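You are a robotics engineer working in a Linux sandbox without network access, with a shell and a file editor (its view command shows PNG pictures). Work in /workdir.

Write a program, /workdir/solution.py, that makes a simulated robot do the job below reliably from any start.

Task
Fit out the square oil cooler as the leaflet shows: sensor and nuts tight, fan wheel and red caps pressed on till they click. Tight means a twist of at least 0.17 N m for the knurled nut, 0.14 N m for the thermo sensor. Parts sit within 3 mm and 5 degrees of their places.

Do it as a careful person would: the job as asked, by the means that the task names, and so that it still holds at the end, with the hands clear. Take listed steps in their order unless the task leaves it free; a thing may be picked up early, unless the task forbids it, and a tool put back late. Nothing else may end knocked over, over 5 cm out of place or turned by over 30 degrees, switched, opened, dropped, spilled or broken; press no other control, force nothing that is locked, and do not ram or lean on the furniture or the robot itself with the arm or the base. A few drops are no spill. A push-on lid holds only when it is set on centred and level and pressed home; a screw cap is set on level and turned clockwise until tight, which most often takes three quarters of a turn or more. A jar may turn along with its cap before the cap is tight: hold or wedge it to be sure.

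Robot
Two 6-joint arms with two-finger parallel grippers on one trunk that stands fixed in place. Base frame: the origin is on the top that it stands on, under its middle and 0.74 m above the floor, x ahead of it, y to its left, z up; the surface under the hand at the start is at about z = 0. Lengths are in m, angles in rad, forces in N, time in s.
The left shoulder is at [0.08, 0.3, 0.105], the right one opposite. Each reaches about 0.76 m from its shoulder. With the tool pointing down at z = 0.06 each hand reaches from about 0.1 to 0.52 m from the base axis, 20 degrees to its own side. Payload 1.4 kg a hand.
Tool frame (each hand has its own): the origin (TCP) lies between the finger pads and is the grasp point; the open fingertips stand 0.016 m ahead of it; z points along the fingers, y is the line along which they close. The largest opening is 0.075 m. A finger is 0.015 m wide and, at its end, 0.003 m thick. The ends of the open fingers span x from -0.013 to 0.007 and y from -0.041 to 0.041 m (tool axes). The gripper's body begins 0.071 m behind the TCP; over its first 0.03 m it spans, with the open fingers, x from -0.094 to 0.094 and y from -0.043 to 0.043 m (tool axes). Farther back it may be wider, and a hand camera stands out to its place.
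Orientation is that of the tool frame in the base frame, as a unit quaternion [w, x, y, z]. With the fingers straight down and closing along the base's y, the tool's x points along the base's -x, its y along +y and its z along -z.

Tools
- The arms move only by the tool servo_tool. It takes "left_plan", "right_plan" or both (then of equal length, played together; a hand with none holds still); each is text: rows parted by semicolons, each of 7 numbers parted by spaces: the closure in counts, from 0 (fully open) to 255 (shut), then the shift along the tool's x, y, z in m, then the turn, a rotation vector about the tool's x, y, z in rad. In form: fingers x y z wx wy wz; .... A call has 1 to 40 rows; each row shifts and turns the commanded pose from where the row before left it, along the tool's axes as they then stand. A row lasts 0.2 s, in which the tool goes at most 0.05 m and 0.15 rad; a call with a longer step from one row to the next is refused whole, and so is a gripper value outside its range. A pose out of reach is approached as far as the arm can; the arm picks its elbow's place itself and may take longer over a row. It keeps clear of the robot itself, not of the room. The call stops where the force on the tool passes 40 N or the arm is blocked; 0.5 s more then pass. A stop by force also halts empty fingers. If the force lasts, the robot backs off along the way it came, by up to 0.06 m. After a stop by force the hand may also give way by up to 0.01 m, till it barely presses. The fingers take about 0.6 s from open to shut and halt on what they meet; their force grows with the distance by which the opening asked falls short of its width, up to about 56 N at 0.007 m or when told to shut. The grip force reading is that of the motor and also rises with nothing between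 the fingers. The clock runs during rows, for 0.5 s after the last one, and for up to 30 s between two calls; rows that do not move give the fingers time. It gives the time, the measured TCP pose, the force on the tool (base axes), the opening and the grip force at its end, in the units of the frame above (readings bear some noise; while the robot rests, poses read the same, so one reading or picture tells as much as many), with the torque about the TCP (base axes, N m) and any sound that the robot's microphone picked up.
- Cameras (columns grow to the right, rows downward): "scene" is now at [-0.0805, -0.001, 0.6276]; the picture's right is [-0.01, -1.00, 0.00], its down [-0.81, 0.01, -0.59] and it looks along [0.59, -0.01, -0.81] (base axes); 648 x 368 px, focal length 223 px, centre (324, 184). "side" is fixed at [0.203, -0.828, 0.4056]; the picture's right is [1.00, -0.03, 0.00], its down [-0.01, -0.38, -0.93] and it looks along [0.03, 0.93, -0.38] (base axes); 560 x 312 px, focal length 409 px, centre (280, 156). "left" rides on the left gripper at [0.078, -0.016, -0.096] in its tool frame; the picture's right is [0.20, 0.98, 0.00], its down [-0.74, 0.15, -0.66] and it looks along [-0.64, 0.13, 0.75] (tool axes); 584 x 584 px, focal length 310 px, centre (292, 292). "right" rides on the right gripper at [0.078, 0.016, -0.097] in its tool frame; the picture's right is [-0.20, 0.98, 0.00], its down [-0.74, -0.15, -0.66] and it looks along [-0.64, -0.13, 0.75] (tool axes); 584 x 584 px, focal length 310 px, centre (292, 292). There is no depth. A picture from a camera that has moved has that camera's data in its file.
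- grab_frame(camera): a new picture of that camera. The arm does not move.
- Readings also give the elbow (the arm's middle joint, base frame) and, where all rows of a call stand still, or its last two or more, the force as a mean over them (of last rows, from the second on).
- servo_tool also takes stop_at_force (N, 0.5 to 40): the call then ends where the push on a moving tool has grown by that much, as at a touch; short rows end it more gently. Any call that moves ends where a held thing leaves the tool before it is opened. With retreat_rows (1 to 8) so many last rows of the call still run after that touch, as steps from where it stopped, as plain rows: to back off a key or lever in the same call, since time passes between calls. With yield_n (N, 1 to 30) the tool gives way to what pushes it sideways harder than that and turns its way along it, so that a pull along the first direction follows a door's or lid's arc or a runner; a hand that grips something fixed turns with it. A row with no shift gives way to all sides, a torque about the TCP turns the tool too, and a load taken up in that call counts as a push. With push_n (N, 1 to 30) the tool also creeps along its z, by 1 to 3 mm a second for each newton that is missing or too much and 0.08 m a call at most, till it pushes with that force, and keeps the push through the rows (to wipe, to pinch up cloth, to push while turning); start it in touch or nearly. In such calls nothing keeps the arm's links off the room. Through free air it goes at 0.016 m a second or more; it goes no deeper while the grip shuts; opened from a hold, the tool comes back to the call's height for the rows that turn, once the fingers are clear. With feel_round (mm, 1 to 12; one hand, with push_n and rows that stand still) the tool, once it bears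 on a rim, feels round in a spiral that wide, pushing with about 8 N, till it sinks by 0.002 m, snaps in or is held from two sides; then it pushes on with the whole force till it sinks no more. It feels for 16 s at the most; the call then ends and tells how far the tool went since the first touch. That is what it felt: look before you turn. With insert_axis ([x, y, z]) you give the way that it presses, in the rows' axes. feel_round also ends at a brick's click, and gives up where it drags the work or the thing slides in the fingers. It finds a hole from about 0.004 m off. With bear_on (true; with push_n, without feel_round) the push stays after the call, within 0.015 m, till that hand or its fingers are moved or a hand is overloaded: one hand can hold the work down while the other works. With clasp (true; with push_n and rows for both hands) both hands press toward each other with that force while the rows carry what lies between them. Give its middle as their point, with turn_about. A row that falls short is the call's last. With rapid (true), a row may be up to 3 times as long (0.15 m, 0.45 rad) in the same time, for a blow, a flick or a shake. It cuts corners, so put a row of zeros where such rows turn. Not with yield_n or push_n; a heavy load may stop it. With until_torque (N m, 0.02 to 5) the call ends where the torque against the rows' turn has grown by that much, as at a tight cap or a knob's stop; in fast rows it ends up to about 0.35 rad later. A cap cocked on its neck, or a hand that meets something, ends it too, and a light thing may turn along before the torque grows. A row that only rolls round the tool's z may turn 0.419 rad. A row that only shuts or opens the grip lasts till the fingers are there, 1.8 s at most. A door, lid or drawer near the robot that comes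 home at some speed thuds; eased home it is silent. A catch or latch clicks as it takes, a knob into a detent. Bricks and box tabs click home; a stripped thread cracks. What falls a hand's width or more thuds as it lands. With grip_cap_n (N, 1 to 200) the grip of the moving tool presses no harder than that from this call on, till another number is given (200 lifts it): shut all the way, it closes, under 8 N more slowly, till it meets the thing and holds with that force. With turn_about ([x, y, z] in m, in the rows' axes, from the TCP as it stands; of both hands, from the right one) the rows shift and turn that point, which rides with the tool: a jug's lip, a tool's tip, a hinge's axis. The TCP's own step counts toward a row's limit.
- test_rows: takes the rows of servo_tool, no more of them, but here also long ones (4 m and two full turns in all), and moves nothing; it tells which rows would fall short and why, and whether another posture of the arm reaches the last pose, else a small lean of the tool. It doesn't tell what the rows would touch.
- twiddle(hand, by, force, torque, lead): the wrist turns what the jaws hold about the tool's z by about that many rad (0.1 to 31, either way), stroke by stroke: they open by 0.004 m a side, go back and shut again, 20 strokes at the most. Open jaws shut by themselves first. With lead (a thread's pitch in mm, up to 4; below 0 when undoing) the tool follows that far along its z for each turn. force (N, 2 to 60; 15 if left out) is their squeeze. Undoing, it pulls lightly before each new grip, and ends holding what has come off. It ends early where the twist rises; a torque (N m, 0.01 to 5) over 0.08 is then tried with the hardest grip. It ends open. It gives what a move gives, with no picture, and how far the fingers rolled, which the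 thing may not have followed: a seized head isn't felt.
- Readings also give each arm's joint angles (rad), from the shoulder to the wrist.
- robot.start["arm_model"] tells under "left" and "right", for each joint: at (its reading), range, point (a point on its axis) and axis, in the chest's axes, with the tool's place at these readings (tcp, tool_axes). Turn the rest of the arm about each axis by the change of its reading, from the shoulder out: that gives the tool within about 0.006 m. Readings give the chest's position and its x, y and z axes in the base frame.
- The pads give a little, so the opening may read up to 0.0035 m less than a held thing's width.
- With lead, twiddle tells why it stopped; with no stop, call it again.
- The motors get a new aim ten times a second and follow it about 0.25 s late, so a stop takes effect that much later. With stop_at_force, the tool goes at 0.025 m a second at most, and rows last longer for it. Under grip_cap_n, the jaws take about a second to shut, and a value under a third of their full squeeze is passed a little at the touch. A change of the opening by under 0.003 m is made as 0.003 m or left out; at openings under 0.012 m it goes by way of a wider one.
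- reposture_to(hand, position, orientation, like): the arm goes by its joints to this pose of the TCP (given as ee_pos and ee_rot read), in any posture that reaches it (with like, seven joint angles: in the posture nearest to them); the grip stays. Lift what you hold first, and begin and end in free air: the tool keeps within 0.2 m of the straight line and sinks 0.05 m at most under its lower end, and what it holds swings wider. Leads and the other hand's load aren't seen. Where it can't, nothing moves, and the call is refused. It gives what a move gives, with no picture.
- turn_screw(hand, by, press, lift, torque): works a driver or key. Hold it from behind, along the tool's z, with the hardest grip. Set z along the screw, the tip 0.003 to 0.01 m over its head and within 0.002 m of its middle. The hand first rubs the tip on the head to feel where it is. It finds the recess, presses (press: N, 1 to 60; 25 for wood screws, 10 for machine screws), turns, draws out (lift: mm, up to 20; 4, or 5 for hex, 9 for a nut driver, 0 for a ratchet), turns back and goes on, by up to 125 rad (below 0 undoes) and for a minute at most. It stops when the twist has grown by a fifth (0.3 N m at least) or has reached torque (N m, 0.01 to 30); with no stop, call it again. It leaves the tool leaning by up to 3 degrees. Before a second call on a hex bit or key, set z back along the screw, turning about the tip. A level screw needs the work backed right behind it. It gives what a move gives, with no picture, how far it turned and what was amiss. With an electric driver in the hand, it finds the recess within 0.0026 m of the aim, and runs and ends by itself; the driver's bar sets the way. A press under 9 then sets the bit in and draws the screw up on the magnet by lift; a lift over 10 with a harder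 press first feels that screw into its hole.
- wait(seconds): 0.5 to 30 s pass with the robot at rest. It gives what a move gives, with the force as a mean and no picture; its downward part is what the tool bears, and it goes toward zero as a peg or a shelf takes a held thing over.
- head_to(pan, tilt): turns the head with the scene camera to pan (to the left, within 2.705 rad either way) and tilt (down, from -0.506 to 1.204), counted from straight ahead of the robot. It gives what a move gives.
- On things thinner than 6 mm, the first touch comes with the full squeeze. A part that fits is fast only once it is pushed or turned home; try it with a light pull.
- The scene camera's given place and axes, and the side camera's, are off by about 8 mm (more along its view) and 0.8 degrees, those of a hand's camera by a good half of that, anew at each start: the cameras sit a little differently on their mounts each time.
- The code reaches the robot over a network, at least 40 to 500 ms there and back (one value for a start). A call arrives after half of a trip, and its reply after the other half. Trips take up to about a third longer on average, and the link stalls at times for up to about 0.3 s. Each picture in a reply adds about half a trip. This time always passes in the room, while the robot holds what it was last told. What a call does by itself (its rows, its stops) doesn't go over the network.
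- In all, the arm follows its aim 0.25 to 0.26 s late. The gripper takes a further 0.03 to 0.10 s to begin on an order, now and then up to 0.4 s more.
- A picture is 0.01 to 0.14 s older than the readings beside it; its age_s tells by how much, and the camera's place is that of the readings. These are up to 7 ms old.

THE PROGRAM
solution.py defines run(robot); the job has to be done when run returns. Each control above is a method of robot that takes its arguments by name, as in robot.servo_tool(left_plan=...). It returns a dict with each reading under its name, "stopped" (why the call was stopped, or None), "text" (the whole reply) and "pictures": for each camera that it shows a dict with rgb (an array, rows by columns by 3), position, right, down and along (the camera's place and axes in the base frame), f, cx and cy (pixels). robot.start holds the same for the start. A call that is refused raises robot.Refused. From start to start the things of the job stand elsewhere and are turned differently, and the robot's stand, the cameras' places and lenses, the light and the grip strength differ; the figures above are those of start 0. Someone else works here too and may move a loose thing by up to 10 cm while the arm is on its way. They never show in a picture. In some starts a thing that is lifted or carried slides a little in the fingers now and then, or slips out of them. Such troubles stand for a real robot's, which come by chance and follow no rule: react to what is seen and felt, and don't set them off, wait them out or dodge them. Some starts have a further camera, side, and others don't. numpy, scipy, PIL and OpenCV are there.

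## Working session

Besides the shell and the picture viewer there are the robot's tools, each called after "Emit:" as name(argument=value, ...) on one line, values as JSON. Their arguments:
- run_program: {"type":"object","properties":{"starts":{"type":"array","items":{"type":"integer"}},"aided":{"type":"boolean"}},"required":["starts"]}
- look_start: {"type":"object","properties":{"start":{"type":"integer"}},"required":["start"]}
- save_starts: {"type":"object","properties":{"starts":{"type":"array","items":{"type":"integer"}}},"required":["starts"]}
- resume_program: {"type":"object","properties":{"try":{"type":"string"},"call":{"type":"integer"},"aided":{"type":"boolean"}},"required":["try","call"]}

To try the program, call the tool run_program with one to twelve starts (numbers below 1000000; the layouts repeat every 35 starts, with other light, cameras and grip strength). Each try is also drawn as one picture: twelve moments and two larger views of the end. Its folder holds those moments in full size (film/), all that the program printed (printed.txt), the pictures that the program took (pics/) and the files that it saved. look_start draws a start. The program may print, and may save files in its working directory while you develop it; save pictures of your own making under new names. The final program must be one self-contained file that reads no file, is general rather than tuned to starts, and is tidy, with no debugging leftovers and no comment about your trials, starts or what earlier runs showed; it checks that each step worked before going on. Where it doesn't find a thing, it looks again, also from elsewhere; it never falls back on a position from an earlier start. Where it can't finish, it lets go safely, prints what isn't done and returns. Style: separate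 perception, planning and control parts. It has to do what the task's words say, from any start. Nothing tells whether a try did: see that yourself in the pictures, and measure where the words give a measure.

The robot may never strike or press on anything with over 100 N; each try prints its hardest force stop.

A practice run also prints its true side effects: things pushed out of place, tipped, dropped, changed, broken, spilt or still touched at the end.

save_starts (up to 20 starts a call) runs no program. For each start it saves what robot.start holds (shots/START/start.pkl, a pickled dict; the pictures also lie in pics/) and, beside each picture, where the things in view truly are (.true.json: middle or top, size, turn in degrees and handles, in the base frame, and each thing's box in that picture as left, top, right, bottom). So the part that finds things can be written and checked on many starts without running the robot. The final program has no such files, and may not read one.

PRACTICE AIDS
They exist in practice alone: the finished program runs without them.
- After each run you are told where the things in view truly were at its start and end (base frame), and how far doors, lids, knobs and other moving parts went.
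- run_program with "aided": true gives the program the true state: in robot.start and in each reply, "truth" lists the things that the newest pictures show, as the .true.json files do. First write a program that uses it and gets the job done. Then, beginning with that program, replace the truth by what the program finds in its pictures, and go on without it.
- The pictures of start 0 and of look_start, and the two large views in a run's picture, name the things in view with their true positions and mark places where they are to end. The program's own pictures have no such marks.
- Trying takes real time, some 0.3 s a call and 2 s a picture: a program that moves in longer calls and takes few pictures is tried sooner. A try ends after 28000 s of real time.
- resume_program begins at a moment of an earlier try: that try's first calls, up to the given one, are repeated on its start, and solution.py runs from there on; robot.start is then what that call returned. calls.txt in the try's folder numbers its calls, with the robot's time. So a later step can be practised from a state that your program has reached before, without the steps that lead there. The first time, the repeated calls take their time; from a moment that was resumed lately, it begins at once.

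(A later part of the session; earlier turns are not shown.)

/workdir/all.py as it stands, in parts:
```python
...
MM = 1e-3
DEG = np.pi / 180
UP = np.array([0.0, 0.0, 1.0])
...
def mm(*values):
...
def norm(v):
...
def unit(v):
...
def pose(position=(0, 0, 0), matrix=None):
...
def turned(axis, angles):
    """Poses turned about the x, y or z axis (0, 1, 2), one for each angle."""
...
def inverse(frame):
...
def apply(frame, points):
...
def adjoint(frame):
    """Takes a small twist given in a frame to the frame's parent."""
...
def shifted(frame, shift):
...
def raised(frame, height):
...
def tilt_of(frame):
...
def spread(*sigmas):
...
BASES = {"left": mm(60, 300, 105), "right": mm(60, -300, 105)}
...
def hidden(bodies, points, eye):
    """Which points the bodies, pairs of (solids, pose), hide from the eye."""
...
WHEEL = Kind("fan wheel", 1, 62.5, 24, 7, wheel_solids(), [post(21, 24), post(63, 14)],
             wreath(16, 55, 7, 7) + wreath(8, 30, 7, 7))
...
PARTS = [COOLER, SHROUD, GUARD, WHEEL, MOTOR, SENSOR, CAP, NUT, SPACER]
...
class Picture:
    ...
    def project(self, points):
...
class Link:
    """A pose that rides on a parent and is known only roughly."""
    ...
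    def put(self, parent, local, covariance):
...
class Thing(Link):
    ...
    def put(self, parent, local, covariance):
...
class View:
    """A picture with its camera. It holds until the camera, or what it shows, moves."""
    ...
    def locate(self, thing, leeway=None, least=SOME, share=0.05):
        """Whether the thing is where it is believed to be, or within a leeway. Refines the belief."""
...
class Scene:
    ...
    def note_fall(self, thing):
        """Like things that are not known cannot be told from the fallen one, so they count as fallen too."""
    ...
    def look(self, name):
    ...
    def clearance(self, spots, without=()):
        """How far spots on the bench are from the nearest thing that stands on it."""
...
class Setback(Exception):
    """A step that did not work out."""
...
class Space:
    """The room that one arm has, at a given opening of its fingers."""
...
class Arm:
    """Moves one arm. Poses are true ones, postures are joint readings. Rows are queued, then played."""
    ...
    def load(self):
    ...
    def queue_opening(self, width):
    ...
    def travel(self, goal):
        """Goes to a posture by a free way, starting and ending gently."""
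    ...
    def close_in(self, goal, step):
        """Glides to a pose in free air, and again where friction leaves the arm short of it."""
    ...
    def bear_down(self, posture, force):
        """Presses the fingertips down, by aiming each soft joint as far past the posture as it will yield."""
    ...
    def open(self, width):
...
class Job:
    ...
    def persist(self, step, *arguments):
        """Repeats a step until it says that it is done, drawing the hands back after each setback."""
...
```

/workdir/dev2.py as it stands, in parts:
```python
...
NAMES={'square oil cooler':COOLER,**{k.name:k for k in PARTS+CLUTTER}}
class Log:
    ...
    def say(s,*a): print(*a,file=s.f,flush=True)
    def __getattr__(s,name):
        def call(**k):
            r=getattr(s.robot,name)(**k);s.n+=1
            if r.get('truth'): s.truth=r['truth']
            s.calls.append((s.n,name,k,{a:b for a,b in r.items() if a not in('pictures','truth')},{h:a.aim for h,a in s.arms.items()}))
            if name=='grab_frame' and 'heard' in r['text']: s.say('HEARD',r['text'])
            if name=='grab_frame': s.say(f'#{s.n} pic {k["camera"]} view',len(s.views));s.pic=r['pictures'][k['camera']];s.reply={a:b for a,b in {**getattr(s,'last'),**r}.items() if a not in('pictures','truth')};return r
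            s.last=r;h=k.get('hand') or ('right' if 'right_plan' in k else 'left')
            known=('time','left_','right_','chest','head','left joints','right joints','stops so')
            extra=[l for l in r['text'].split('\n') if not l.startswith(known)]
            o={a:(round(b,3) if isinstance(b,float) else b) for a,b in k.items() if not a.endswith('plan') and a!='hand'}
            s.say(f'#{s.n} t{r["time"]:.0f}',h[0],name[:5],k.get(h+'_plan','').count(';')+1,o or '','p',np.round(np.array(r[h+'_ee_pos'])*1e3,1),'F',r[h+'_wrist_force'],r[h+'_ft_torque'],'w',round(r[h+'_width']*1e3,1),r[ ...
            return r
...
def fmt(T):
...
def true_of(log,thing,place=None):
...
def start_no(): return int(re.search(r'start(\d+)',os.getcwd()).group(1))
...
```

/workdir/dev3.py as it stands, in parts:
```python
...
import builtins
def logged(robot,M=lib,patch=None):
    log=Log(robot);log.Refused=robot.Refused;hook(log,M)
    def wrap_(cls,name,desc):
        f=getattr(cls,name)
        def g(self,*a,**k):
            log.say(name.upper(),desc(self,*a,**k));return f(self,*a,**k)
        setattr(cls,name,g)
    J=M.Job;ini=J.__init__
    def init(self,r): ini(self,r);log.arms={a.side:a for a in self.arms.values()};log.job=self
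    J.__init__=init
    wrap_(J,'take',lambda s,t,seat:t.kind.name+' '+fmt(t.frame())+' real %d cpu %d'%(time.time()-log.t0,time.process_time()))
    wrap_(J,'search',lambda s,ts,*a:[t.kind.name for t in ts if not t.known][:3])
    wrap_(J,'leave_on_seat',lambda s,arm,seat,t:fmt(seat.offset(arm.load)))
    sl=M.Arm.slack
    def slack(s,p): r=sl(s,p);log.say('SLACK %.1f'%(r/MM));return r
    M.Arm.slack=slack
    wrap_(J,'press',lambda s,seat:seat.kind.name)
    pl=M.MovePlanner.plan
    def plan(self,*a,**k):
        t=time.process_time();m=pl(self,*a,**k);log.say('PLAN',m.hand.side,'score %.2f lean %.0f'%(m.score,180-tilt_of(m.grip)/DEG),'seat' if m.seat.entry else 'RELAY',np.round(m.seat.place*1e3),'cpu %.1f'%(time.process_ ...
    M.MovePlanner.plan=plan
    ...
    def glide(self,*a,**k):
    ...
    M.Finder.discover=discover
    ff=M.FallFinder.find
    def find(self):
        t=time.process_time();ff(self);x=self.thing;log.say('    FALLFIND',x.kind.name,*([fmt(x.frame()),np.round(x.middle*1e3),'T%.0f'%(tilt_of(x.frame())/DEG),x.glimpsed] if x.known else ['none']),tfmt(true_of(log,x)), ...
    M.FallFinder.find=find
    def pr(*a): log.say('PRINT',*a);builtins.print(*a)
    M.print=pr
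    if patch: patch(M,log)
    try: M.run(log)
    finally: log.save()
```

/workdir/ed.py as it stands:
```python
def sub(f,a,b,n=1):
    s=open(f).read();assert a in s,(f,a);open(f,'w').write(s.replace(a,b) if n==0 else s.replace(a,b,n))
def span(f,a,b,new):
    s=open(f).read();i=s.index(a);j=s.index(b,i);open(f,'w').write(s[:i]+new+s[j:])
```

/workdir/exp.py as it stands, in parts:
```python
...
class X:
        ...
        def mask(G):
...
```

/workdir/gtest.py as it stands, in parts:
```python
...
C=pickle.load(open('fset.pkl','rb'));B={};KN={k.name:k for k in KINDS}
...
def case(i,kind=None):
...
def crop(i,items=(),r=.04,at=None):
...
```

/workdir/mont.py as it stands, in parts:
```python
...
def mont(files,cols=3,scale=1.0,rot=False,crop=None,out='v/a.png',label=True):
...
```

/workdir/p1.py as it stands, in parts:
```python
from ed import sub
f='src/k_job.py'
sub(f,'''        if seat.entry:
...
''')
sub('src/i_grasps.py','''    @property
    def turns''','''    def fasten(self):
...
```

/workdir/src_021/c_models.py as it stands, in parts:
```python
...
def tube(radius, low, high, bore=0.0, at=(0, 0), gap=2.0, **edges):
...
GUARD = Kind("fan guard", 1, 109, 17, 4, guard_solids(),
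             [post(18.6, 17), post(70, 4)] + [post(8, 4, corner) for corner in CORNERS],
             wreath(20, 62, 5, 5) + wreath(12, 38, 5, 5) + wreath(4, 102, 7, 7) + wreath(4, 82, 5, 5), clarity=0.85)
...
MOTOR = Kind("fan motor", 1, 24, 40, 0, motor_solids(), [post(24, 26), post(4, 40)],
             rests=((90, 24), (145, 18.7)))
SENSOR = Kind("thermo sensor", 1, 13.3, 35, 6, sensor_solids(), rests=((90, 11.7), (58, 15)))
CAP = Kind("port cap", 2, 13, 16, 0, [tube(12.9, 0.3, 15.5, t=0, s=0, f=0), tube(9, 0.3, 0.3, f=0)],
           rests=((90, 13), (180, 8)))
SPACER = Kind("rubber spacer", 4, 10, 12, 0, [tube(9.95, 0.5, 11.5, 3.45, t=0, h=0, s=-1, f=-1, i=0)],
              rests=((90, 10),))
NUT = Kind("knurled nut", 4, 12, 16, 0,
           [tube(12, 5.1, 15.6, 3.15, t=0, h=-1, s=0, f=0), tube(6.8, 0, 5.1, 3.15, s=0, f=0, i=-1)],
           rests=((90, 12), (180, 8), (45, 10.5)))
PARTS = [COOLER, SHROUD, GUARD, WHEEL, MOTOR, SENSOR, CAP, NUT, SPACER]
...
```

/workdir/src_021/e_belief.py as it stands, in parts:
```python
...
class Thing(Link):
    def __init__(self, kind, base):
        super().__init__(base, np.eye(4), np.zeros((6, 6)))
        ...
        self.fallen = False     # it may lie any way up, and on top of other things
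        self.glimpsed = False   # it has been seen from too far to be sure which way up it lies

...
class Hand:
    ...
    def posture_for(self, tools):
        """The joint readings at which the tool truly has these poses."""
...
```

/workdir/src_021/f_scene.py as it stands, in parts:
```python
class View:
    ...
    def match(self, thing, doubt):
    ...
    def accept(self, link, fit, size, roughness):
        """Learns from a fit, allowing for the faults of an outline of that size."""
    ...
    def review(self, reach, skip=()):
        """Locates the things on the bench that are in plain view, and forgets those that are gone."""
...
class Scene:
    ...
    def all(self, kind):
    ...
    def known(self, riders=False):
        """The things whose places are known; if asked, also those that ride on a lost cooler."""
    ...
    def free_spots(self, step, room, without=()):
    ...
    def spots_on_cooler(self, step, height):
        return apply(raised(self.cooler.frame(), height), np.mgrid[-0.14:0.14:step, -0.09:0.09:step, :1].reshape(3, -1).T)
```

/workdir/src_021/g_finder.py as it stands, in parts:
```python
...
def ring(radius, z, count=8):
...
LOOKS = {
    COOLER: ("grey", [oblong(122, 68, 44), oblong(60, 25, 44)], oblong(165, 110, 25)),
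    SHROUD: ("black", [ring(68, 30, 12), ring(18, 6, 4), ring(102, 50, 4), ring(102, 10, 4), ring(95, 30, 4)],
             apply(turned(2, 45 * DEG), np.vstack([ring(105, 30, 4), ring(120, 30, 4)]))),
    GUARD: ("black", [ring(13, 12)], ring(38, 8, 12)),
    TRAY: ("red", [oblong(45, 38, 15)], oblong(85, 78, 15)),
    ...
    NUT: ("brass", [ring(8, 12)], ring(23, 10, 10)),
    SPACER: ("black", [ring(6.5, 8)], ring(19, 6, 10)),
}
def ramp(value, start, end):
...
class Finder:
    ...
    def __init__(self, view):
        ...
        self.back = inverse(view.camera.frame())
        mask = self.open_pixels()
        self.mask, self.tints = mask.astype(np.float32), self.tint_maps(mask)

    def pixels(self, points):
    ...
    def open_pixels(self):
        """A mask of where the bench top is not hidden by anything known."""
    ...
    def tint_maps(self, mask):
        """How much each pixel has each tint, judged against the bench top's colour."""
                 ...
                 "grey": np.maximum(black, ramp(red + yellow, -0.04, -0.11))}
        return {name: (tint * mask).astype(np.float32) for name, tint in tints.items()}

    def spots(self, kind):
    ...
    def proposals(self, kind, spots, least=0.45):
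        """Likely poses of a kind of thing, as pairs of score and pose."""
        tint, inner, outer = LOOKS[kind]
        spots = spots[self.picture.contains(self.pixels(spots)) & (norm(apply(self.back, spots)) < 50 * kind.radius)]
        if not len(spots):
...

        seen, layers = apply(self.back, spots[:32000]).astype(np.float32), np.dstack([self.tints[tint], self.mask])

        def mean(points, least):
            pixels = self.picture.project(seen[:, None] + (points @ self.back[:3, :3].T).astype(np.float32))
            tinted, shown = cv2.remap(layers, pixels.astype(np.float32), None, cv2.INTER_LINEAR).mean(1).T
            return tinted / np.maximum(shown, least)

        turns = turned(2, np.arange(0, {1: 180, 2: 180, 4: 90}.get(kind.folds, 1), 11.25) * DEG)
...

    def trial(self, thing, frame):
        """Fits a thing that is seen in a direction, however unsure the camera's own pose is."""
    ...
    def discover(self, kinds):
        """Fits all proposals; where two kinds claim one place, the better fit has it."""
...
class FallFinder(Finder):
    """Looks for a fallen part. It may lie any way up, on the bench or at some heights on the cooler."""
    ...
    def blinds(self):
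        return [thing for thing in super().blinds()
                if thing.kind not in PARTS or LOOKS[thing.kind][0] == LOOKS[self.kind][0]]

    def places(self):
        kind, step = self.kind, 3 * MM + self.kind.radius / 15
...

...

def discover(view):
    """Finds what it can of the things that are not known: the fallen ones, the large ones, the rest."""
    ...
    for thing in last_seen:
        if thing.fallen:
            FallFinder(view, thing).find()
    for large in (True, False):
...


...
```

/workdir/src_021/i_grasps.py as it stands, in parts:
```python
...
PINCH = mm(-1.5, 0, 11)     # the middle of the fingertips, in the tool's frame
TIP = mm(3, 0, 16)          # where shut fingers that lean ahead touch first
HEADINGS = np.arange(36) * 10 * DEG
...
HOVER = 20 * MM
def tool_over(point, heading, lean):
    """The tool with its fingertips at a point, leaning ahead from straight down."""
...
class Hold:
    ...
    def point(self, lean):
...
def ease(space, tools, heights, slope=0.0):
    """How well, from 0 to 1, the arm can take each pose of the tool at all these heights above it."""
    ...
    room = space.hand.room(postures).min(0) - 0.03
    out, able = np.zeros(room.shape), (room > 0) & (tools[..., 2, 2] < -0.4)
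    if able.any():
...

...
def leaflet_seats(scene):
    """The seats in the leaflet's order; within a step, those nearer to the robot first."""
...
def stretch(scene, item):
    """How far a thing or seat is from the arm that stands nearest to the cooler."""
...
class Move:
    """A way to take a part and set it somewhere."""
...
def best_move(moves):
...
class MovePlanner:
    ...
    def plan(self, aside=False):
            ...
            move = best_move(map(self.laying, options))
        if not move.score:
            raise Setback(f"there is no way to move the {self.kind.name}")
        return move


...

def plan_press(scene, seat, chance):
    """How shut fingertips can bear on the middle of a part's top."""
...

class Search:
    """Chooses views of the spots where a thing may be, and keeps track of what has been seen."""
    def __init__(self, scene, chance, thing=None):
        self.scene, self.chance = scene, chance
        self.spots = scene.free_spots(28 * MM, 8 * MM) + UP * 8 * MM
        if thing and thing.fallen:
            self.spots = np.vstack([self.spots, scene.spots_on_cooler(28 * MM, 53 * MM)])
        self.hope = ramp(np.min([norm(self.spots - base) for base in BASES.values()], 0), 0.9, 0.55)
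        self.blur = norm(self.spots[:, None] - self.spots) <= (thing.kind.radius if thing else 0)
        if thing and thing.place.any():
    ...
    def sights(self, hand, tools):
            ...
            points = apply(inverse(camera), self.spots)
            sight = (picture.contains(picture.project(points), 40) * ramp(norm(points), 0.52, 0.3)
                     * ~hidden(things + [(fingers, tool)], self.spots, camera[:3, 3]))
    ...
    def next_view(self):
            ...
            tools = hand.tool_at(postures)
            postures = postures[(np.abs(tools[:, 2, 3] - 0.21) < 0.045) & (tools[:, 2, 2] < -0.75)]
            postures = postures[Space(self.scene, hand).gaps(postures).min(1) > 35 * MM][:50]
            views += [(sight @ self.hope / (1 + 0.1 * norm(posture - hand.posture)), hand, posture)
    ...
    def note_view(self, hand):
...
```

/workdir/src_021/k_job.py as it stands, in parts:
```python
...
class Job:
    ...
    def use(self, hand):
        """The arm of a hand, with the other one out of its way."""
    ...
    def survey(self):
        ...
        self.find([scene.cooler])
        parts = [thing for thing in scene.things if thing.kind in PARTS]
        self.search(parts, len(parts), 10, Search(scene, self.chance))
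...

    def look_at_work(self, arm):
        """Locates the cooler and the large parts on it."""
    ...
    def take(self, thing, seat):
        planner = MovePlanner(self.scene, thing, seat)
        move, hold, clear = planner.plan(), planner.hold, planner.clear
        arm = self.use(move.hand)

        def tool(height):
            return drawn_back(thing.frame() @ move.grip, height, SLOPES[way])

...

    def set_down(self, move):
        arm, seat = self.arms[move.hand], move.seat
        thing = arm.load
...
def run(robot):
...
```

View /workdir/v/a.png

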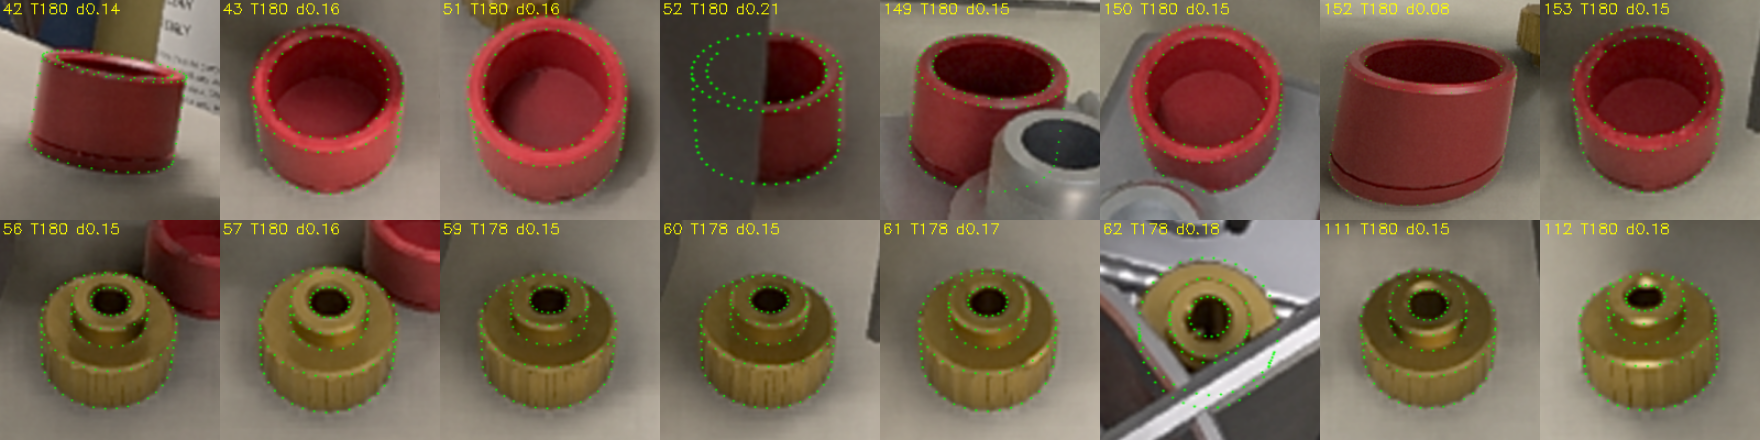

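```bash
cd /workdir && python3 - <<'E'
from ed import *
sub('src/c_models.py','tube(9, 0.3, 0.3, f=0)]','tube(10.35, 0.3, 0.3, f=1)]')
sub('src/c_models.py','''           [tube(12, 5.1, 15.6, 3.15, t=0, h=-1, s=0, f=0), tube(6.8, 0, 5.1, 3.15, s=0, f=0, i=-1)],
           rests''','''           [tube(12, 5.1, 15.6, 3.15, t=0, h=-1, s=0, f=0), tube(6.8, 0.3, 5.1, 4.6, t=0, s=0, f=0),
            tube(3.35, 0.8, 0.8, f=1)], rests''')
span('src/g_finder.py','    def places(self):','def discover(view):','''    def relief(self, frame):
        """By how much the tint is stronger on the part, at a pose in the camera's frame, than just round it."""
        size = np.hypot(self.kind.radius, self.kind.height / 2)
        grid = apply(frame, self.kind.middle) + 1.6 * size * np.mgrid[-1:1:36j, -1:1:36j, :1].T[0]
        shape = hidden([(self.kind.solids, frame)], 3 * grid.reshape(-1, 3), np.zeros(3)).reshape(grid.shape[:2])
        beyond = cv2.distanceTransform(np.uint8(~shape), cv2.DIST_L2, 3)
        samples = self.sample(self.kind, grid)
        inner, outer = samples[shape].mean(0), samples[(beyond > 1.2) & (beyond < 4)].mean(0)
        self.dbg = inner, outer
        return inner[0] / max(inner[1], 0.6) - outer[0] / max(outer[1], 0.3)

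    def places(self):
        scene, kind, step = self.scene, self.kind, 3 * MM + self.kind.radius / 15
        yield from self.proposals(kind, scene.free_spots(step, 4 * MM, scene.all(GUARD)), 0.35)
        for height in mm(*self.PERCHES[kind]):
            yield from self.proposals(kind, scene.spots_on_cooler(step, height), 0.25)[:3]

    def trials(self):
        kind, large = self.kind, self.kind.radius > 50 * MM
        attitudes = list(turned(2, np.array({GUARD: (0, 30, 60), SENSOR: (0, 30)}.get(kind, (0,))) * DEG))
        for rest in kind.rests:
            attitudes += [rest] if rest[2, 2] < -0.99 else list(turned(2, np.arange(12) * 30 * DEG) @ rest)
        for (score, place), attitude in itertools.product(self.places(), attitudes):
            if large or self.relief(self.back @ place @ attitude) > 0.3:
                height, tilt = ((8 if large else 3) * MM, 7 * DEG) if place[2, 3] > 0 else (1.5 * MM, 3 * DEG)
                turn = 15 * DEG if kind.folds or abs(attitude[2, 2]) < 0.99 else 0.0
                level = adjoint(pose(kind.middle, attitude[:3, :3].T))
                doubt = level @ spread(*[4 * MM + kind.radius / 12] * 2, height, tilt, tilt, turn) @ level.T
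                Link.put(self.thing, self.scene.base, place @ attitude, doubt)
                fit = self.view.match(self.thing, self.thing.doubt(self.view.camera))
                if fit.share > 0.4 and fit.support > 0.4:
                    yield fit, place @ attitude, doubt, score, self.relief(fit.frame), self.dbg

    def find(self):
        trials = list(self.trials())
        if trials:
            fit, frame, doubt = max(trials, key=lambda trial: trial[0].evidence)[:3]
            self.thing.put(self.scene.base, frame, doubt)
            self.view.accept(self.thing, fit, self.kind.radius, self.kind.roughness)
            self.thing.glimpsed = bool(self.kind.rests)


''')
sub('src/g_finder.py','''        tint, inner, outer = LOOKS[kind]
        spots = spots[''','''        _, inner, outer = LOOKS[kind]
        spots = spots[''')
sub('src/g_finder.py','''        seen, layers = apply(self.back, spots[:32000]).astype(np.float32), np.dstack([self.tints[tint], self.mask])

        def mean(points, least):
            pixels = self.picture.project(seen[:, None] + (points @ self.back[:3, :3].T).astype(np.float32))
            tinted, shown = cv2.remap(layers, pixels.astype(np.float32), None, cv2.INTER_LINEAR).mean(1).T
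            return tinted / np.maximum(shown, least)
''','''        seen = apply(self.back, spots[:32000]).astype(np.float32)

        def mean(points, least):
            tinted, shown = self.sample(kind, seen[:, None] + np.float32(points @ self.back[:3, :3].T)).mean(1).T
            return tinted / np.maximum(shown, least)
''')
sub('src/g_finder.py','''        mask = self.open_pixels()
        self.mask, self.tints = mask.astype(np.float32), self.tint_maps(mask)
''','''        self.tints = self.tint_maps(self.open_pixels())
''')
sub('src/g_finder.py','''        return {name: (tint * mask).astype(np.float32) for name, tint in tints.items()}
''','''        tints["plain black"] = cv2.morphologyEx(black, cv2.MORPH_OPEN, np.ones((5, 5)))
        return {name: np.dstack([tint * mask, mask]).astype(np.float32) for name, tint in tints.items()}

    def sample(self, kind, points):
        """For points in the camera's frame: how much of a kind's tint shows there, and whether anything could."""
        return cv2.remap(self.tints[LOOKS[kind][0]], np.float32(self.picture.project(points)), None, cv2.INTER_LINEAR)
''')
sub('src/g_finder.py','SPACER: ("black"','SPACER: ("plain black"')
sub('src/g_finder.py','LOOKS[thing.kind][0] == LOOKS[self.kind][0]]','LOOKS[thing.kind][0] in LOOKS[self.kind][0]]')
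sub('src/f_scene.py','''        return apply(raised(self.cooler.frame(), height), np.mgrid[-0.14:0.14:step, -0.09:0.09:step, :1].reshape(3, -1).T)
''','''        grid = np.mgrid[-0.133:0.136:step, -0.081:0.084:step, :1].reshape(3, -1).T
        return apply(raised(self.cooler.frame(), height), grid)
''')
E
cat > gstat.py <<'E'
"""all trials of the fall finder with labels -> gstat.pkl"""
from gtest import *
def one(job):
    i,kn=job;d,v,t=C[i];q=case(i,KN.get(kn))
    if not q: return []
    sc,view,x,c=q;t0=time.process_time();view.review(1);F=FallFinder(view,x);out=[]
    for fit,fr,doubt,score,rel,dbg in F.trials():
        T=view.camera.frame()@fit.frame;m=apply(T,x.kind.middle)
        near=min([a for a in v['truth'] if NAMES.get(a['name']) is x.kind],key=lambda a:norm(np.array(a['centre'])-v['gauge']-m),default=None)
        e=norm(np.array(near['centre'])-v['gauge']-m) if near else 1
        oth=min([norm(o.middle-m) for o in sc.known() if o.kind is x.kind],default=1)
        out.append(dict(i=i,kind=x.kind.name,target=t is not None,hit=t is not None and norm(c-m)<.015,e=e,tt=near and near['tilt'],tilt=tilt_of(T)/DEG,m=m,frame=fit.frame,sup=fit.support,share=fit.share,sur=fit.surprise,count=fit.count,score=score,rel=rel,inner=dbg[0],outer=dbg[1],d=norm(fit.frame[:3,3]),oth=oth))
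    return [(i,x.kind.name,out,time.process_time()-t0)]
if __name__=='__main__':
    ks=[k for k in (NUT,CAP,SPACER,SENSOR,MOTOR) if len(sys.argv)<2 or k.name.split()[1] in sys.argv[1]]
    J=[(i,None) for i,c in enumerate(C) if c[2] and NAMES[c[2]['name']] in ks]+[(i,k.name) for i,c in enumerate(C) if not c[2] for k in ks]
    A=sum(Pool(2).map(one,J,4),[]);pickle.dump(A,open('gstat.pkl','wb'));print(np.mean([a[3] for a in A]))
E
time timeout 570 python3 gstat.py
```

```text
2.1803012287563215
real	8m6.133s
user	15m52.792s
sys	0m6.543s
```

```bash
cd /workdir && cat > geval.py <<'E'
from gtest import *
A=pickle.load(open('gstat.pkl','rb'))
def ev(ok,key,show=True):
    G=collections.defaultdict(collections.Counter);ims=[]
    for i,n,T,_ in A:
        d,v,t=C[i];k=KN[n];L=[x for x in T if ok(x)];b=max(L,key=key,default=None)
        if not b: res='none'
        else:
            dt=abs(b['tilt']-(b['tt'] or 0))
            if k is SPACER: dt=min(dt,abs(180-b['tilt']-(b['tt'] or 0)))
            res='false' if b['e']>.025 else 'other' if t and not b['hit'] and b['e']<.015 else 'tilt' if dt>22 else 'ok'
        if t: 
            c=np.array(t['centre'])-v['gauge'];el=(v['cam'][2,3]-c[2])/d
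        near=t and d<.2 and el>.5
        G[n,-1 if t is None else round(t['tilt']/45)*45,'near' if near else 'far'][res]+=1
        if res=='false' or t and(res in('none','other') or res=='tilt' and near):
            if res=='none': b=max([x for x in T if x['hit']],key=key,default=None)
            im=crop(i,[(k.solids,b['frame'])],at=apply(v['cam']@b['frame'],k.middle)) if b else crop(i)
            cv2.putText(im,res+' '+n.split()[1]+(' %d z%d'%(b['tilt'],b['m'][2]*1e3) if b else ''),(2,194),0,.45,(0,255,255),1)
            if b: cv2.putText(im,'s%.2f r%.2f h%.2f o%d'%(b['sup'],b['rel'],b['share'],b['oth']*1e3),(2,178),0,.45,(0,255,255),1)
            ims.append(im)
    for k in sorted(G): print(k,dict(G[k]))
    if ims: mont(ims[:54],9)
if __name__=='__main__':
    ev(lambda x:x['rel']>.4 and x['sup']+.5*x['rel']>.85+.2*(1-x['share']),lambda x:x['count']*(x['sup']-.002*x['sur']**2-.42))
E
python3 geval.py
```

```text
('fan motor', -1, 'far') {'none': 48}
('fan motor', 0, 'far') {'ok': 9}
('fan motor', 0, 'near') {'ok': 6}
('knurled nut', -1, 'far') {'none': 47, 'ok': 9, 'tilt': 1, 'false': 2}
('knurled nut', 0, 'far') {'ok': 11, 'other': 1, 'none': 1}
('knurled nut', 0, 'near') {'ok': 4, 'none': 1}
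('knurled nut', 45, 'far') {'ok': 2}
('knurled nut', 45, 'near') {'ok': 1}
('knurled nut', 90, 'far') {'ok': 1}
('knurled nut', 90, 'near') {'ok': 2}
('knurled nut', 180, 'far') {'ok': 3, 'tilt': 1}
('knurled nut', 180, 'near') {'ok': 8, 'none': 1, 'other': 1}
('port cap', -1, 'far') {'none': 56, 'false': 1}
('port cap', 0, 'far') {'ok': 3}
('port cap', 0, 'near') {'ok': 12}
('port cap', 90, 'far') {'ok': 2}
('port cap', 90, 'near') {'ok': 8, 'none': 1}
('port cap', 135, 'far') {'other': 1}
('port cap', 135, 'near') {'none': 1, 'other': 1}
('port cap', 180, 'far') {'tilt': 2, 'ok': 7}
('port cap', 180, 'near') {'ok': 12}
('rubber spacer', -1, 'far') {'none': 45, 'ok': 11, 'false': 5}
('rubber spacer', 0, 'far') {'ok': 7, 'other': 1, 'none': 1}
('rubber spacer', 0, 'near') {'none': 1, 'ok': 4, 'tilt': 1}
('rubber spacer', 45, 'far') {'other': 1, 'ok': 1}
('rubber spacer', 45, 'near') {'ok': 1}
('rubber spacer', 90, 'far') {'ok': 6, 'other': 1, 'none': 5}
('rubber spacer', 90, 'near') {'none': 2}
('thermo sensor', -1, 'far') {'none': 35, 'ok': 4, 'false': 2}
('thermo sensor', 0, 'far') {'ok': 2}
('thermo sensor', 0, 'near') {'ok': 11}
('thermo sensor', 90, 'far') {'ok': 5, 'false': 1, 'none': 3}
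('thermo sensor', 90, 'near') {'ok': 12}
```

View /workdir/v/a.png

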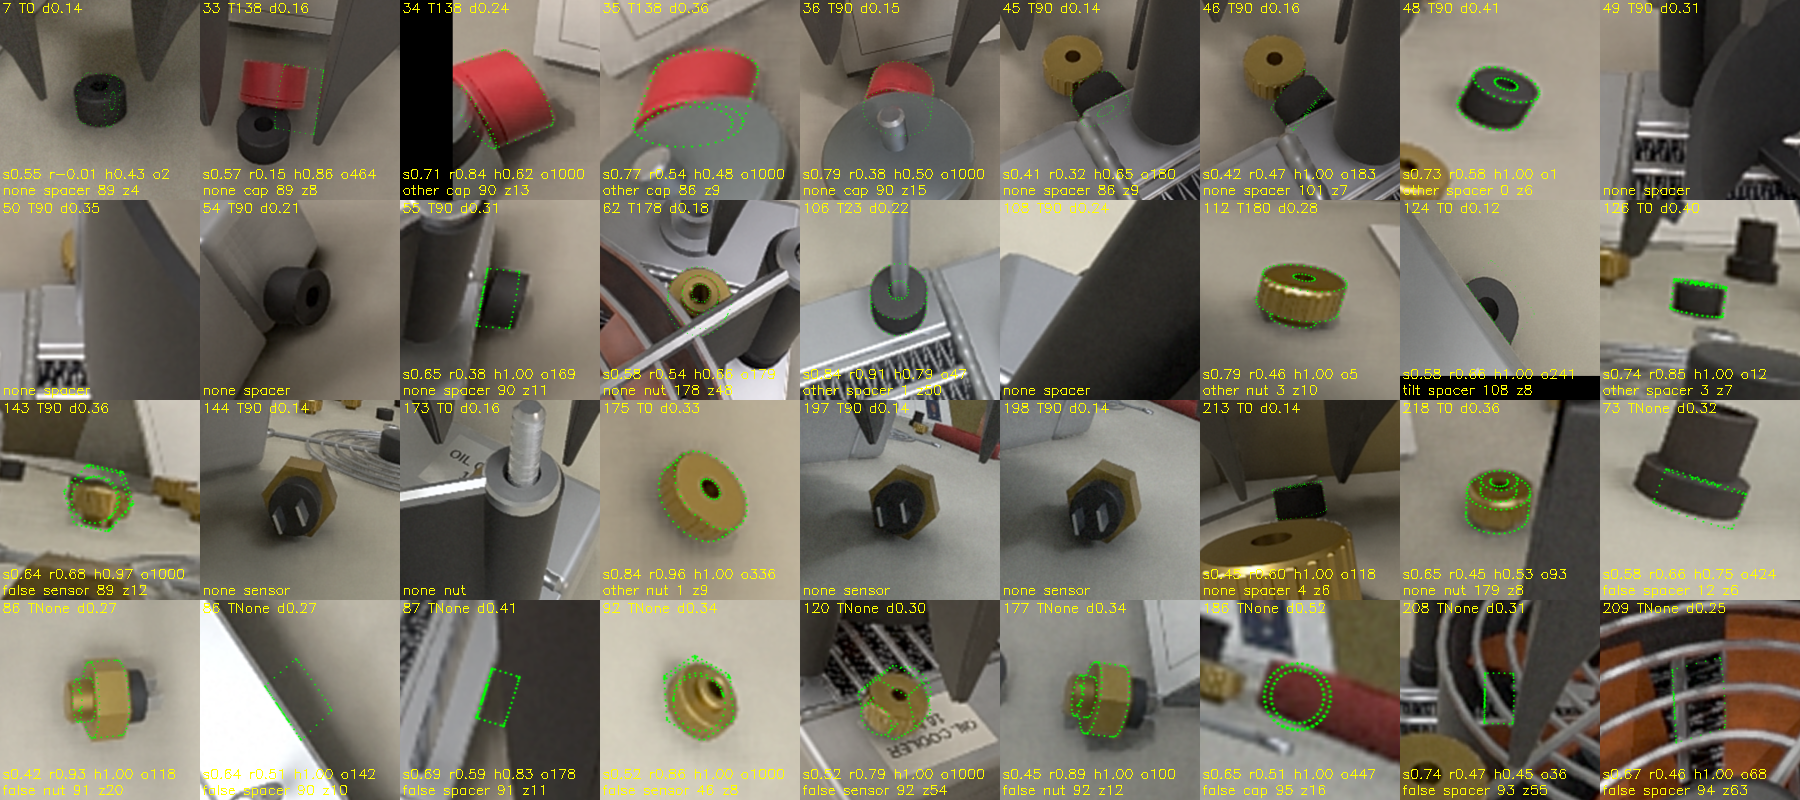

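```bash
cd /workdir && python3 - <<'E'
from ed import *
sub('src/g_finder.py','''        tints["plain black"] = cv2.morphologyEx(black, cv2.MORPH_OPEN, np.ones((5, 5)))
''','''        tints["deep black"] = cv2.morphologyEx(black * ramp(light, -0.3, -1.2), cv2.MORPH_OPEN, np.ones((5, 5)))
''')
sub('src/g_finder.py','"plain black"','"deep black"')
sub('geval.py',"x['rel']>.4 and","x['oth']>.016 and x['rel']>.35 and x['sup']>.47 and")
E
time timeout 570 python3 gstat.py spacer; python3 geval.py
```

```text
1.6043147040967742
('rubber spacer', -1, 'far') {'none': 52, 'ok': 6, 'false': 3}
('rubber spacer', 0, 'far') {'ok': 8, 'none': 1}
('rubber spacer', 0, 'near') {'none': 1, 'ok': 4, 'tilt': 1}
('rubber spacer', 45, 'far') {'other': 1, 'ok': 1}
('rubber spacer', 45, 'near') {'ok': 1}
('rubber spacer', 90, 'far') {'ok': 7, 'none': 4, 'other': 1}
('rubber spacer', 90, 'near') {'none': 2}
real	1m18.896s
user	2m31.611s
sys	0m1.853s
```

View /workdir/v/a.png

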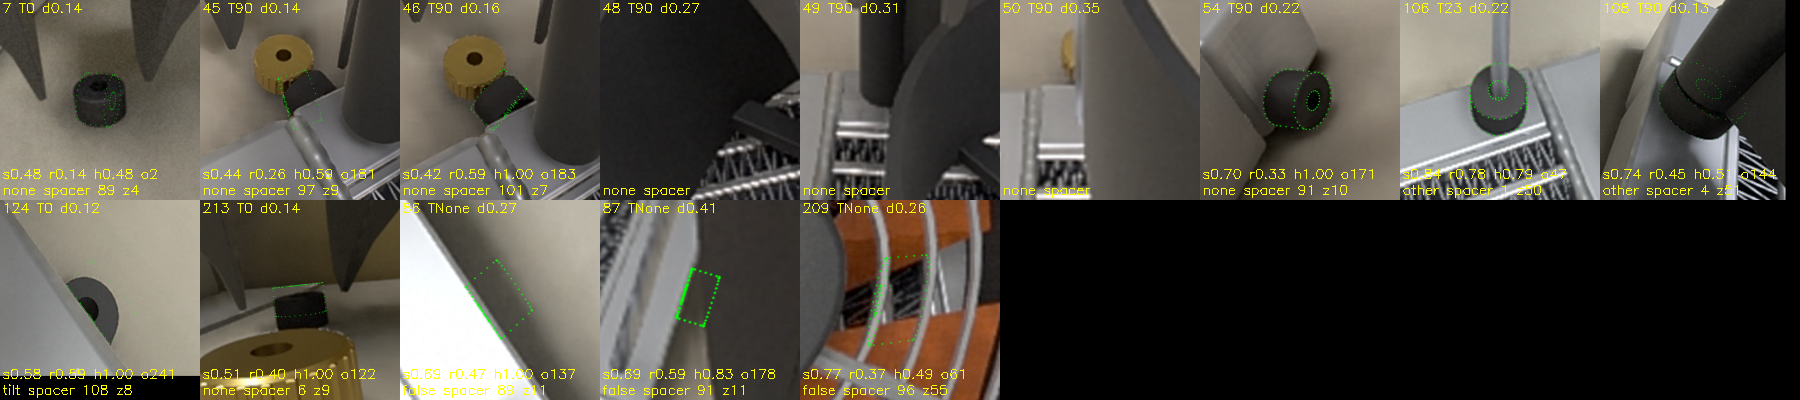

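```bash
cd /workdir && python3 - <<'E'
from ed import *
span('src/g_finder.py','    def relief(self, frame):','def discover(view):','''    def relief(self, frame):
        """By how much the tint is stronger on the part, at a pose in the camera's frame, than just round it."""
        size = np.hypot(self.kind.radius, self.kind.height / 2)
        grid = apply(frame, self.kind.middle) + 1.6 * size * np.mgrid[-1:1:36j, -1:1:36j, :1].T[0]
        shape = hidden([(self.kind.solids, frame)], 3 * grid.reshape(-1, 3), np.zeros(3)).reshape(grid.shape[:2])
        beyond = cv2.distanceTransform(np.uint8(~shape), cv2.DIST_L2, 3)
        inner, outer = (self.sample(self.kind, grid)[area].sum(0) / max(area.sum(), 1)
                        for area in (shape, (beyond > 1.2) & (beyond < 4)))
        return inner[0] / max(inner[1], 0.6) - outer[0] / max(outer[1], 0.3)

    def places(self):
        scene, kind, step = self.scene, self.kind, 3 * MM + self.kind.radius / 15
        yield from self.proposals(kind, scene.free_spots(step, 4 * MM, scene.all(GUARD)), 0.35)
        for height in mm(*self.PERCHES[kind]):
            yield from self.proposals(kind, scene.spots_on_cooler(step, height), 0.25)[:3]

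    def guesses(self):
        """Poses that the colours allow, each with its doubt."""
        kind, large = self.kind, self.kind.radius > 50 * MM
        attitudes = list(turned(2, np.array({GUARD: (0, 30, 60), SENSOR: (0, 30)}.get(kind, (0,))) * DEG))
        for rest in kind.rests:
            attitudes += [rest] if rest[2, 2] < -0.99 else list(turned(2, np.arange(12) * 30 * DEG) @ rest)
        for (_, place), attitude in itertools.product(self.places(), attitudes):
            if large or self.relief(self.back @ place @ attitude) > 0.25:
                height, tilt = ((8 if large else 3) * MM, 7 * DEG) if place[2, 3] > 0 else (1.5 * MM, 3 * DEG)
                turn = 15 * DEG if kind.folds or abs(attitude[2, 2]) < 0.99 else 0.0
                doubt = spread(*[4 * MM + kind.radius / 12] * 2, height, tilt, tilt, turn)
                level = adjoint(pose(kind.middle, attitude[:3, :3].T))
                yield place @ attitude, level @ doubt @ level.T

    def convinces(self, fit):
        middle = apply(inverse(self.back) @ fit.frame, self.kind.middle)
        taken = any(other.known and norm(other.middle - middle) < 1.5 * self.kind.radius
                    for other in self.scene.all(self.kind))
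        if taken or fit.share < 0.4 or fit.support < 0.47:
            return False
        return self.relief(fit.frame) > max(0.3, 2.1 - 0.4 * fit.share - 2 * fit.support)

    def find(self):
        thing, finds = self.thing, []
        for frame, doubt in self.guesses():
            Link.put(thing, self.scene.base, frame, doubt)
            fit = self.view.match(thing, thing.doubt(self.view.camera))
            if self.convinces(fit):
                finds.append((fit, frame, doubt))
        if finds:
            fit, frame, doubt = max(finds, key=lambda find: find[0].evidence)
            thing.put(self.scene.base, frame, doubt)
            self.view.accept(thing, fit, self.kind.radius, self.kind.roughness)
            thing.glimpsed = True


''')
sub('src/e_belief.py',"# it has been seen from too far to be sure which way up it lies","# it has fallen and been sighted, but not yet been looked at closely")
sub('src/i_grasps.py','(tools[..., 2, 2] < -0.4)','(tools[..., 2, 2] < -0.3)')
sub('src/i_grasps.py','''        if not move.score:
            raise Setback(f"there is no way to move the {self.kind.name}")
        return move
''','''        return move
''')
span('src/i_grasps.py','def plan_press(','class Search:','''def touching(point, leans):
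    """Poses in which shut fingertips bear on a point."""
    return np.concatenate([tool_over(point, HEADINGS, lean * DEG) @ pose(PINCH - TIP) for lean in leans])


def plan_press(scene, seat, chance):
    """How shut fingertips can bear on the middle of a part's top."""
    tools, moves = touching(UP * seat.kind.height, range(6, 37, 5)), []
    for hand in scene.hands.values():
        scores = ease(Space(scene, hand, 0.0, [seat.thing]), seat.frame() @ tools, (0, seat.stop + HOVER))
        scores *= chance.uniform(0.93, 1, len(scores))
        moves.append(Move(scores.max(), hand, tools[scores.argmax()], seat))
    if not best_move(moves).score:
        raise Setback(f"there is no room to press the {seat.kind.name}")
    return best_move(moves)


def plan_drag(scene, thing, chance):
    """A hand, its pose about a part's middle, and the shift that draws the part to a nearer or freer place."""
    kind, drags = thing.kind, []
    top = UP * (kind.height / 2 if abs(thing.frame()[2, 2]) > 0.9 else kind.radius)
    tools = (touching(top, range(6, 72, 5))[:, None] @ turned(2, np.array([0, 90, -90]) * DEG)).reshape(-1, 4, 4)
    shifts = ring(45, 0, 24)
    ends = thing.middle + shifts
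    rooms = [scene.clearance(thing.middle + share * shifts, [thing]) - kind.radius for share in (0, 0.3, 0.6, 1)]
    merits = np.minimum(rooms[-1], 30 * MM) - 2 * np.min([norm(ends - base) for base in BASES.values()], 0).clip(0.6)
    merits -= np.min(rooms, 0) < np.minimum(rooms[0], 0)
    for hand, (rank, shift) in itertools.product(scene.hands.values(), enumerate(shifts[np.argsort(-merits)[:3]])):
        space = Space(scene, hand, 0.0, [thing])
        scores = np.minimum(*[ease(space, shifted(tools, thing.middle + way), (0, HOVER)) for way in (0, shift)])
        scores *= chance.uniform(0.93, 1, len(scores)) / (1 + rank)
        drags.append((scores.max(), hand, tools[scores.argmax()], shift))
    score, *drag = max(drags, key=lambda drag: drag[0])
    if not score:
        raise Setback(f"there is no way to move the {kind.name}")
    return drag


def plan_close_look(scene, thing, chance):
    """A hand and a pose in which its camera sees a thing from near by and from well above."""
    heights = thing.kind.radius + mm(25, 50, 80, 120)
    tools = np.concatenate([tool_over(thing.middle + UP * height, HEADINGS[::2], lean * DEG)
                            for height in heights for lean in range(-40, 71, 10)])
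    tools = np.concatenate([tools, tools @ pose(-60 * MM * UP)])
    points = thing.middle + ring(thing.kind.radius / MM, 0)
    covers = [(other.kind.solids, other.frame()) for other in scene.known()
              if other.kind.height > 30 * MM and other is not thing]
    moves = []
    for hand in scene.hands.values():
        eyes = (tools @ hand.camera.local)[:, :3, 3]
        sights = eyes - thing.middle
        scores = (np.minimum(ease(Space(scene, hand, 75 * MM, margin=10 * MM), tools, (0,)), 0.3)
                  * ramp(unit(sights)[:, 2], 0.1, 0.85) / norm(sights) * chance.uniform(0.7, 1, len(tools)))
        moves += [Move(scores[i] * (1.05 - hidden(covers, points, eyes[i]).mean()) ** 2, hand, tools[i])
                  for i in np.argsort(-scores)[:150]]
    if not best_move(moves).score:
        raise Setback(f"there is no room to look at the {thing.kind.name}")
    return best_move(moves)


''')
sub('src/i_grasps.py','''            postures = postures[(np.abs(tools[:, 2, 3] - 0.21) < 0.045) & (tools[:, 2, 2] < -0.75)]
''','''            postures = postures[(np.abs(tools[:, 2, 3] + self.nearer - 0.21) < 0.045) & (tools[:, 2, 2] < -0.75)]
''')
sub('src/i_grasps.py','ramp(norm(points), 0.52, 0.3)','ramp(norm(points) + self.nearer, 0.52, 0.3)')
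sub('src/i_grasps.py','''        self.scene, self.chance = scene, chance
        self.spots''','''        self.scene, self.chance, self.nearer = scene, chance, 0.0
        self.spots''')
sub('src/i_grasps.py','''scene.spots_on_cooler(28 * MM, 53 * MM)])
''','''scene.spots_on_cooler(28 * MM, 53 * MM)])
            self.nearer = 45 * MM
''')
span('src/k_job.py','        parts = [thing for thing in scene.things if thing.kind in PARTS]','    def look_at_work(','''        search = Search(scene, self.chance)
        for _ in range(10):
            if not all(thing.known for thing in scene.things if thing.kind in PARTS):
                self.look_about(search)
        self.seats = leaflet_seats(scene)
        return True

    def look_about(self, search):
        hand, posture = search.next_view()
        self.use(hand).travel(posture)
        view = self.scene.look(hand.side)
        view.review(1.0)
        discover(view)
        search.note_view(hand)

    def examine(self, thing):
        """Makes sure of a fallen part that has been sighted, and of how it lies."""
        sighted = thing.middle
        try:
            move = plan_close_look(self.scene, thing, self.chance)
            arm = self.use(move.hand)
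            arm.queue_opening(Arm.FULL_WIDTH)
            arm.travel(arm.posture_for(move.grip))
        finally:
            thing.known = False
        view = self.scene.look(arm.side)
        view.review(0.4)
        discover(view)
        thing.glimpsed = norm(thing.middle - sighted) > 40 * MM

    def find(self, things):
        """The handiest of some like things, searched for if need be."""
        first, search = things[0], None
        if not (first.known or first.fallen) and first.kind.radius > 20 * MM:
            discover(self.scene.look("scene"))
        for _ in range(15):
            thing = min(things, key=lambda thing: (not thing.known, thing.glimpsed, stretch(self.scene, thing)))
            if not thing.known:
                search = search or Search(self.scene, self.chance, first)
                self.look_about(search)
            elif thing.glimpsed:
                self.examine(thing)
            else:
                return thing
        if not first.known and first is not self.scene.cooler:
            self.scene.note_fall(first)
        raise Setback(f"the {first.kind.name} is not to be found")

    def look_at_part(self, arm, thing):
        view = self.scene.look(arm.side)
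        there = thing.known = view.locate(thing, least=View.FAINT if thing.fallen else View.SOME)
        view.review(0.26, [thing])
        discover(view)
        if not there:
            raise Setback(f"the {thing.kind.name} does not lie as it seemed to")

''')
sub('src/k_job.py','''        move, hold, clear = planner.plan(), planner.hold, planner.clear
        arm =''','''        move, hold, clear = planner.plan(), planner.hold, planner.clear
        if not move.score:
            self.drag(thing)
            return
        arm =''')
sub('src/k_job.py','''    def set_down(self, move):
''','''    def drag(self, thing):
        """Draws a part that cannot be gripped where it lies a little way, with shut fingers on its top."""
        hand, touch, shift = plan_drag(self.scene, thing, self.chance)
        arm = self.use(hand)

        def tool(way):
            return shifted(touch, thing.middle + way)

        arm.queue_opening(0)
        arm.travel(arm.posture_for(tool(UP * HOVER)))
        self.look_at_part(arm, thing)
        arm.close_in(tool(UP * 4 * MM), 3 * MM)
        for way, force in ((0, 3), (shift, 3), (shift, 0)):
            arm.bear_down(arm.posture_for(tool(way)), force)
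        arm.glide(tool(shift + UP * HOVER), 5 * MM, 0)
        self.scene.note_fall(thing)
        discover(self.scene.look(arm.side))

    def set_down(self, move):
        if not move.score:
            raise Setback("there is no way to set the part down")
''')
sub('src/g_finder.py','''        if thing.fallen:
            FallFinder''','''        if thing.fallen and view.camera is not view.scene.head_camera:
            FallFinder''')
sub('dev3.py','''    wrap_(J,'search',lambda s,ts,*a:[t.kind.name for t in ts if not t.known][:3])
''','''    wrap_(J,'look_about',lambda s,*a:[t.kind.name for t in s.scene.things if not t.known][:3])
    wrap_(J,'examine',lambda s,t:t.kind.name+' '+fmt(t.frame()))
    wrap_(J,'drag',lambda s,t:t.kind.name+' '+fmt(t.frame()))
''')
sub('dev3.py',"m=pl(self,*a,**k);log.say('PLAN'","m=pl(self,*a,**k);m.score and log.say('PLAN'")
sub('dev3.py','''    try: M.run(log)
''','''    try: (main or M.run)(log)
''')
sub('dev3.py','def logged(robot,M=lib,patch=None):','def logged(robot,M=lib,patch=None,main=None,cap=5400):')
sub('dev3.py','log.Refused=robot.Refused;','log.Refused=robot.Refused;log.cap=cap;')
sub('dev2.py','''            r=getattr(s.robot,name)(**k);s.n+=1''','''            if time.time()-s.t0>s.cap: raise TimeoutError('dev cap')
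            r=getattr(s.robot,name)(**k);s.n+=1''')
E
python3 lint.py; cat ptest.py | head -40
```

```text
unused globals ['run']
unknown attrs ['Refused', 'default_rng', 'equations', 'grab_frame', 'groupby', 'head_to', 'product', 'query_pairs', 'servo_tool', 'start', 'wait']
unused attrs []
unused in strokes {'eye'}
unused in hides {'points', 'eye'}
unused in hides {'points', 'eye'}
unused in hides {'points', 'eye'}
unused in strokes {'eye'}
long [959, 1438, 1588, 1676, 1854] lines 2475
"""plans the whole job on every layout, kinematically"""
import os;os.environ['OMP_NUM_THREADS']=os.environ['OPENBLAS_NUM_THREADS']='1'
from dev2 import *
from multiprocessing import Pool
class R: pass
def make(s):
    r=R();r.start=pickle.load(open(f'shots/{s}/start.pkl','rb'));sc=Scene(r);seed(sc,s)
    for h in sc.hands.values(): h.posture=PARKED.copy();h.unsettle(0)
    return sc
def go(sc,h,T,w):
    q=h.posture_for(T);h.width=w;way=Space(sc,h,w).route(h.posture,q);h.posture=q;h.unsettle(0);return len(way)
def one(s):
    sc=make(s);out=[];t0=time.time()
    for seat in leaflet_seats(sc):
        loose=[t for t in sc.all(seat.kind) if t.parent is sc.base and t.known]
        if not loose: out.append('?');continue
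        t=min(loose,key=lambda t:stretch(sc,t));txt=seat.kind.name.split()[1][:2];hold=HOLDS[t.kind]
        try:
            for _ in range(4):
                p=MovePlanner(sc,t,seat);m=p.plan();txt+='%s%d'%(m.hand.side[0].upper(),180.5-tilt_of(m.grip)/DEG);h=m.hand
                go(sc,h,drawn_back(t.frame()@m.grip,p.clear+HOVER,SLOPES[p.taking_ease(h,(t.frame()@m.grip)[None]).argmax()]),hold.opening)
                t.put(h,inverse(m.grip),flat_spread(0,0));m=MovePlanner(sc,t,seat).plan()
                go(sc,h,raised(m.seat.frame()@m.attitude,m.seat.entry+HOVER)@m.grip,hold.width)
                t.put(m.seat.host,upright(*m.seat.place,yaw_of(m.attitude)),flat_spread(0,0))
                if m.seat is seat: break
            else: txt+=' LOOP'
            seat.thing=t
            if t.kind in PITCHES: w=plan_swing(sc,seat);txt+='/%d'%((w.first-w.last)/DEG/10+.5)
        except Setback as e:
            txt+=' FAIL(%s %s)'%(str(e)[:16],np.round(t.place[:2],2));t.put(seat.host,pose(seat.place),flat_spread(0,0))
            for h in sc.hands.values(): h.posture=PARKED.copy()
        out.append(txt)
    return '%d %.0fs '%(s,time.time()-t0)+' '.join(x for x in out if re.search(r'[LR].*[LR]|[LR](2[5-9]|[3-5]\d)|FAIL|LOOP|/\d$|\?',x))
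if __name__=='__main__':
    for l in Pool(2).imap(one,eval(sys.argv[1]) if sys.argv[1:] else range(35)): print(l)
```

```bash
cd /workdir && cat > solution.py <<'E'
import sys; sys.path.insert(0,'/workdir')
import dev3,dev2
from dev2 import *
def main(log):
    s=start_no();job=Job(log);job.persist(job.survey);sc=job.scene
    far=lambda k:max([t for t in sc.all(k) if t.known],key=lambda t:min(norm(t.place-b) for b in BASES.values()))
    kinds={26:[WHEEL,WHEEL],28:[NUT,NUT],25:[SPACER,NUT],0:[CAP,NUT],1:[WHEEL,GUARD],2:[SENSOR,MOTOR]}[s%35]
    log.say('UNKNOWN',[t.kind.name for t in sc.things if not t.known])
    for t in [far(k) for k in kinds]:
        def step():
            x=job.find([t]);a=true_of(log,x);job.drag(x);x=job.find([t]);b=true_of(log,x)
            print(x.kind.name,a and a['centre'],'->',b and (b['centre'],b['tilt']));return True
        job.persist(step)
def run(robot): dev3.logged(robot,main=main,cap=900)
E
```

```text
(no output)
```

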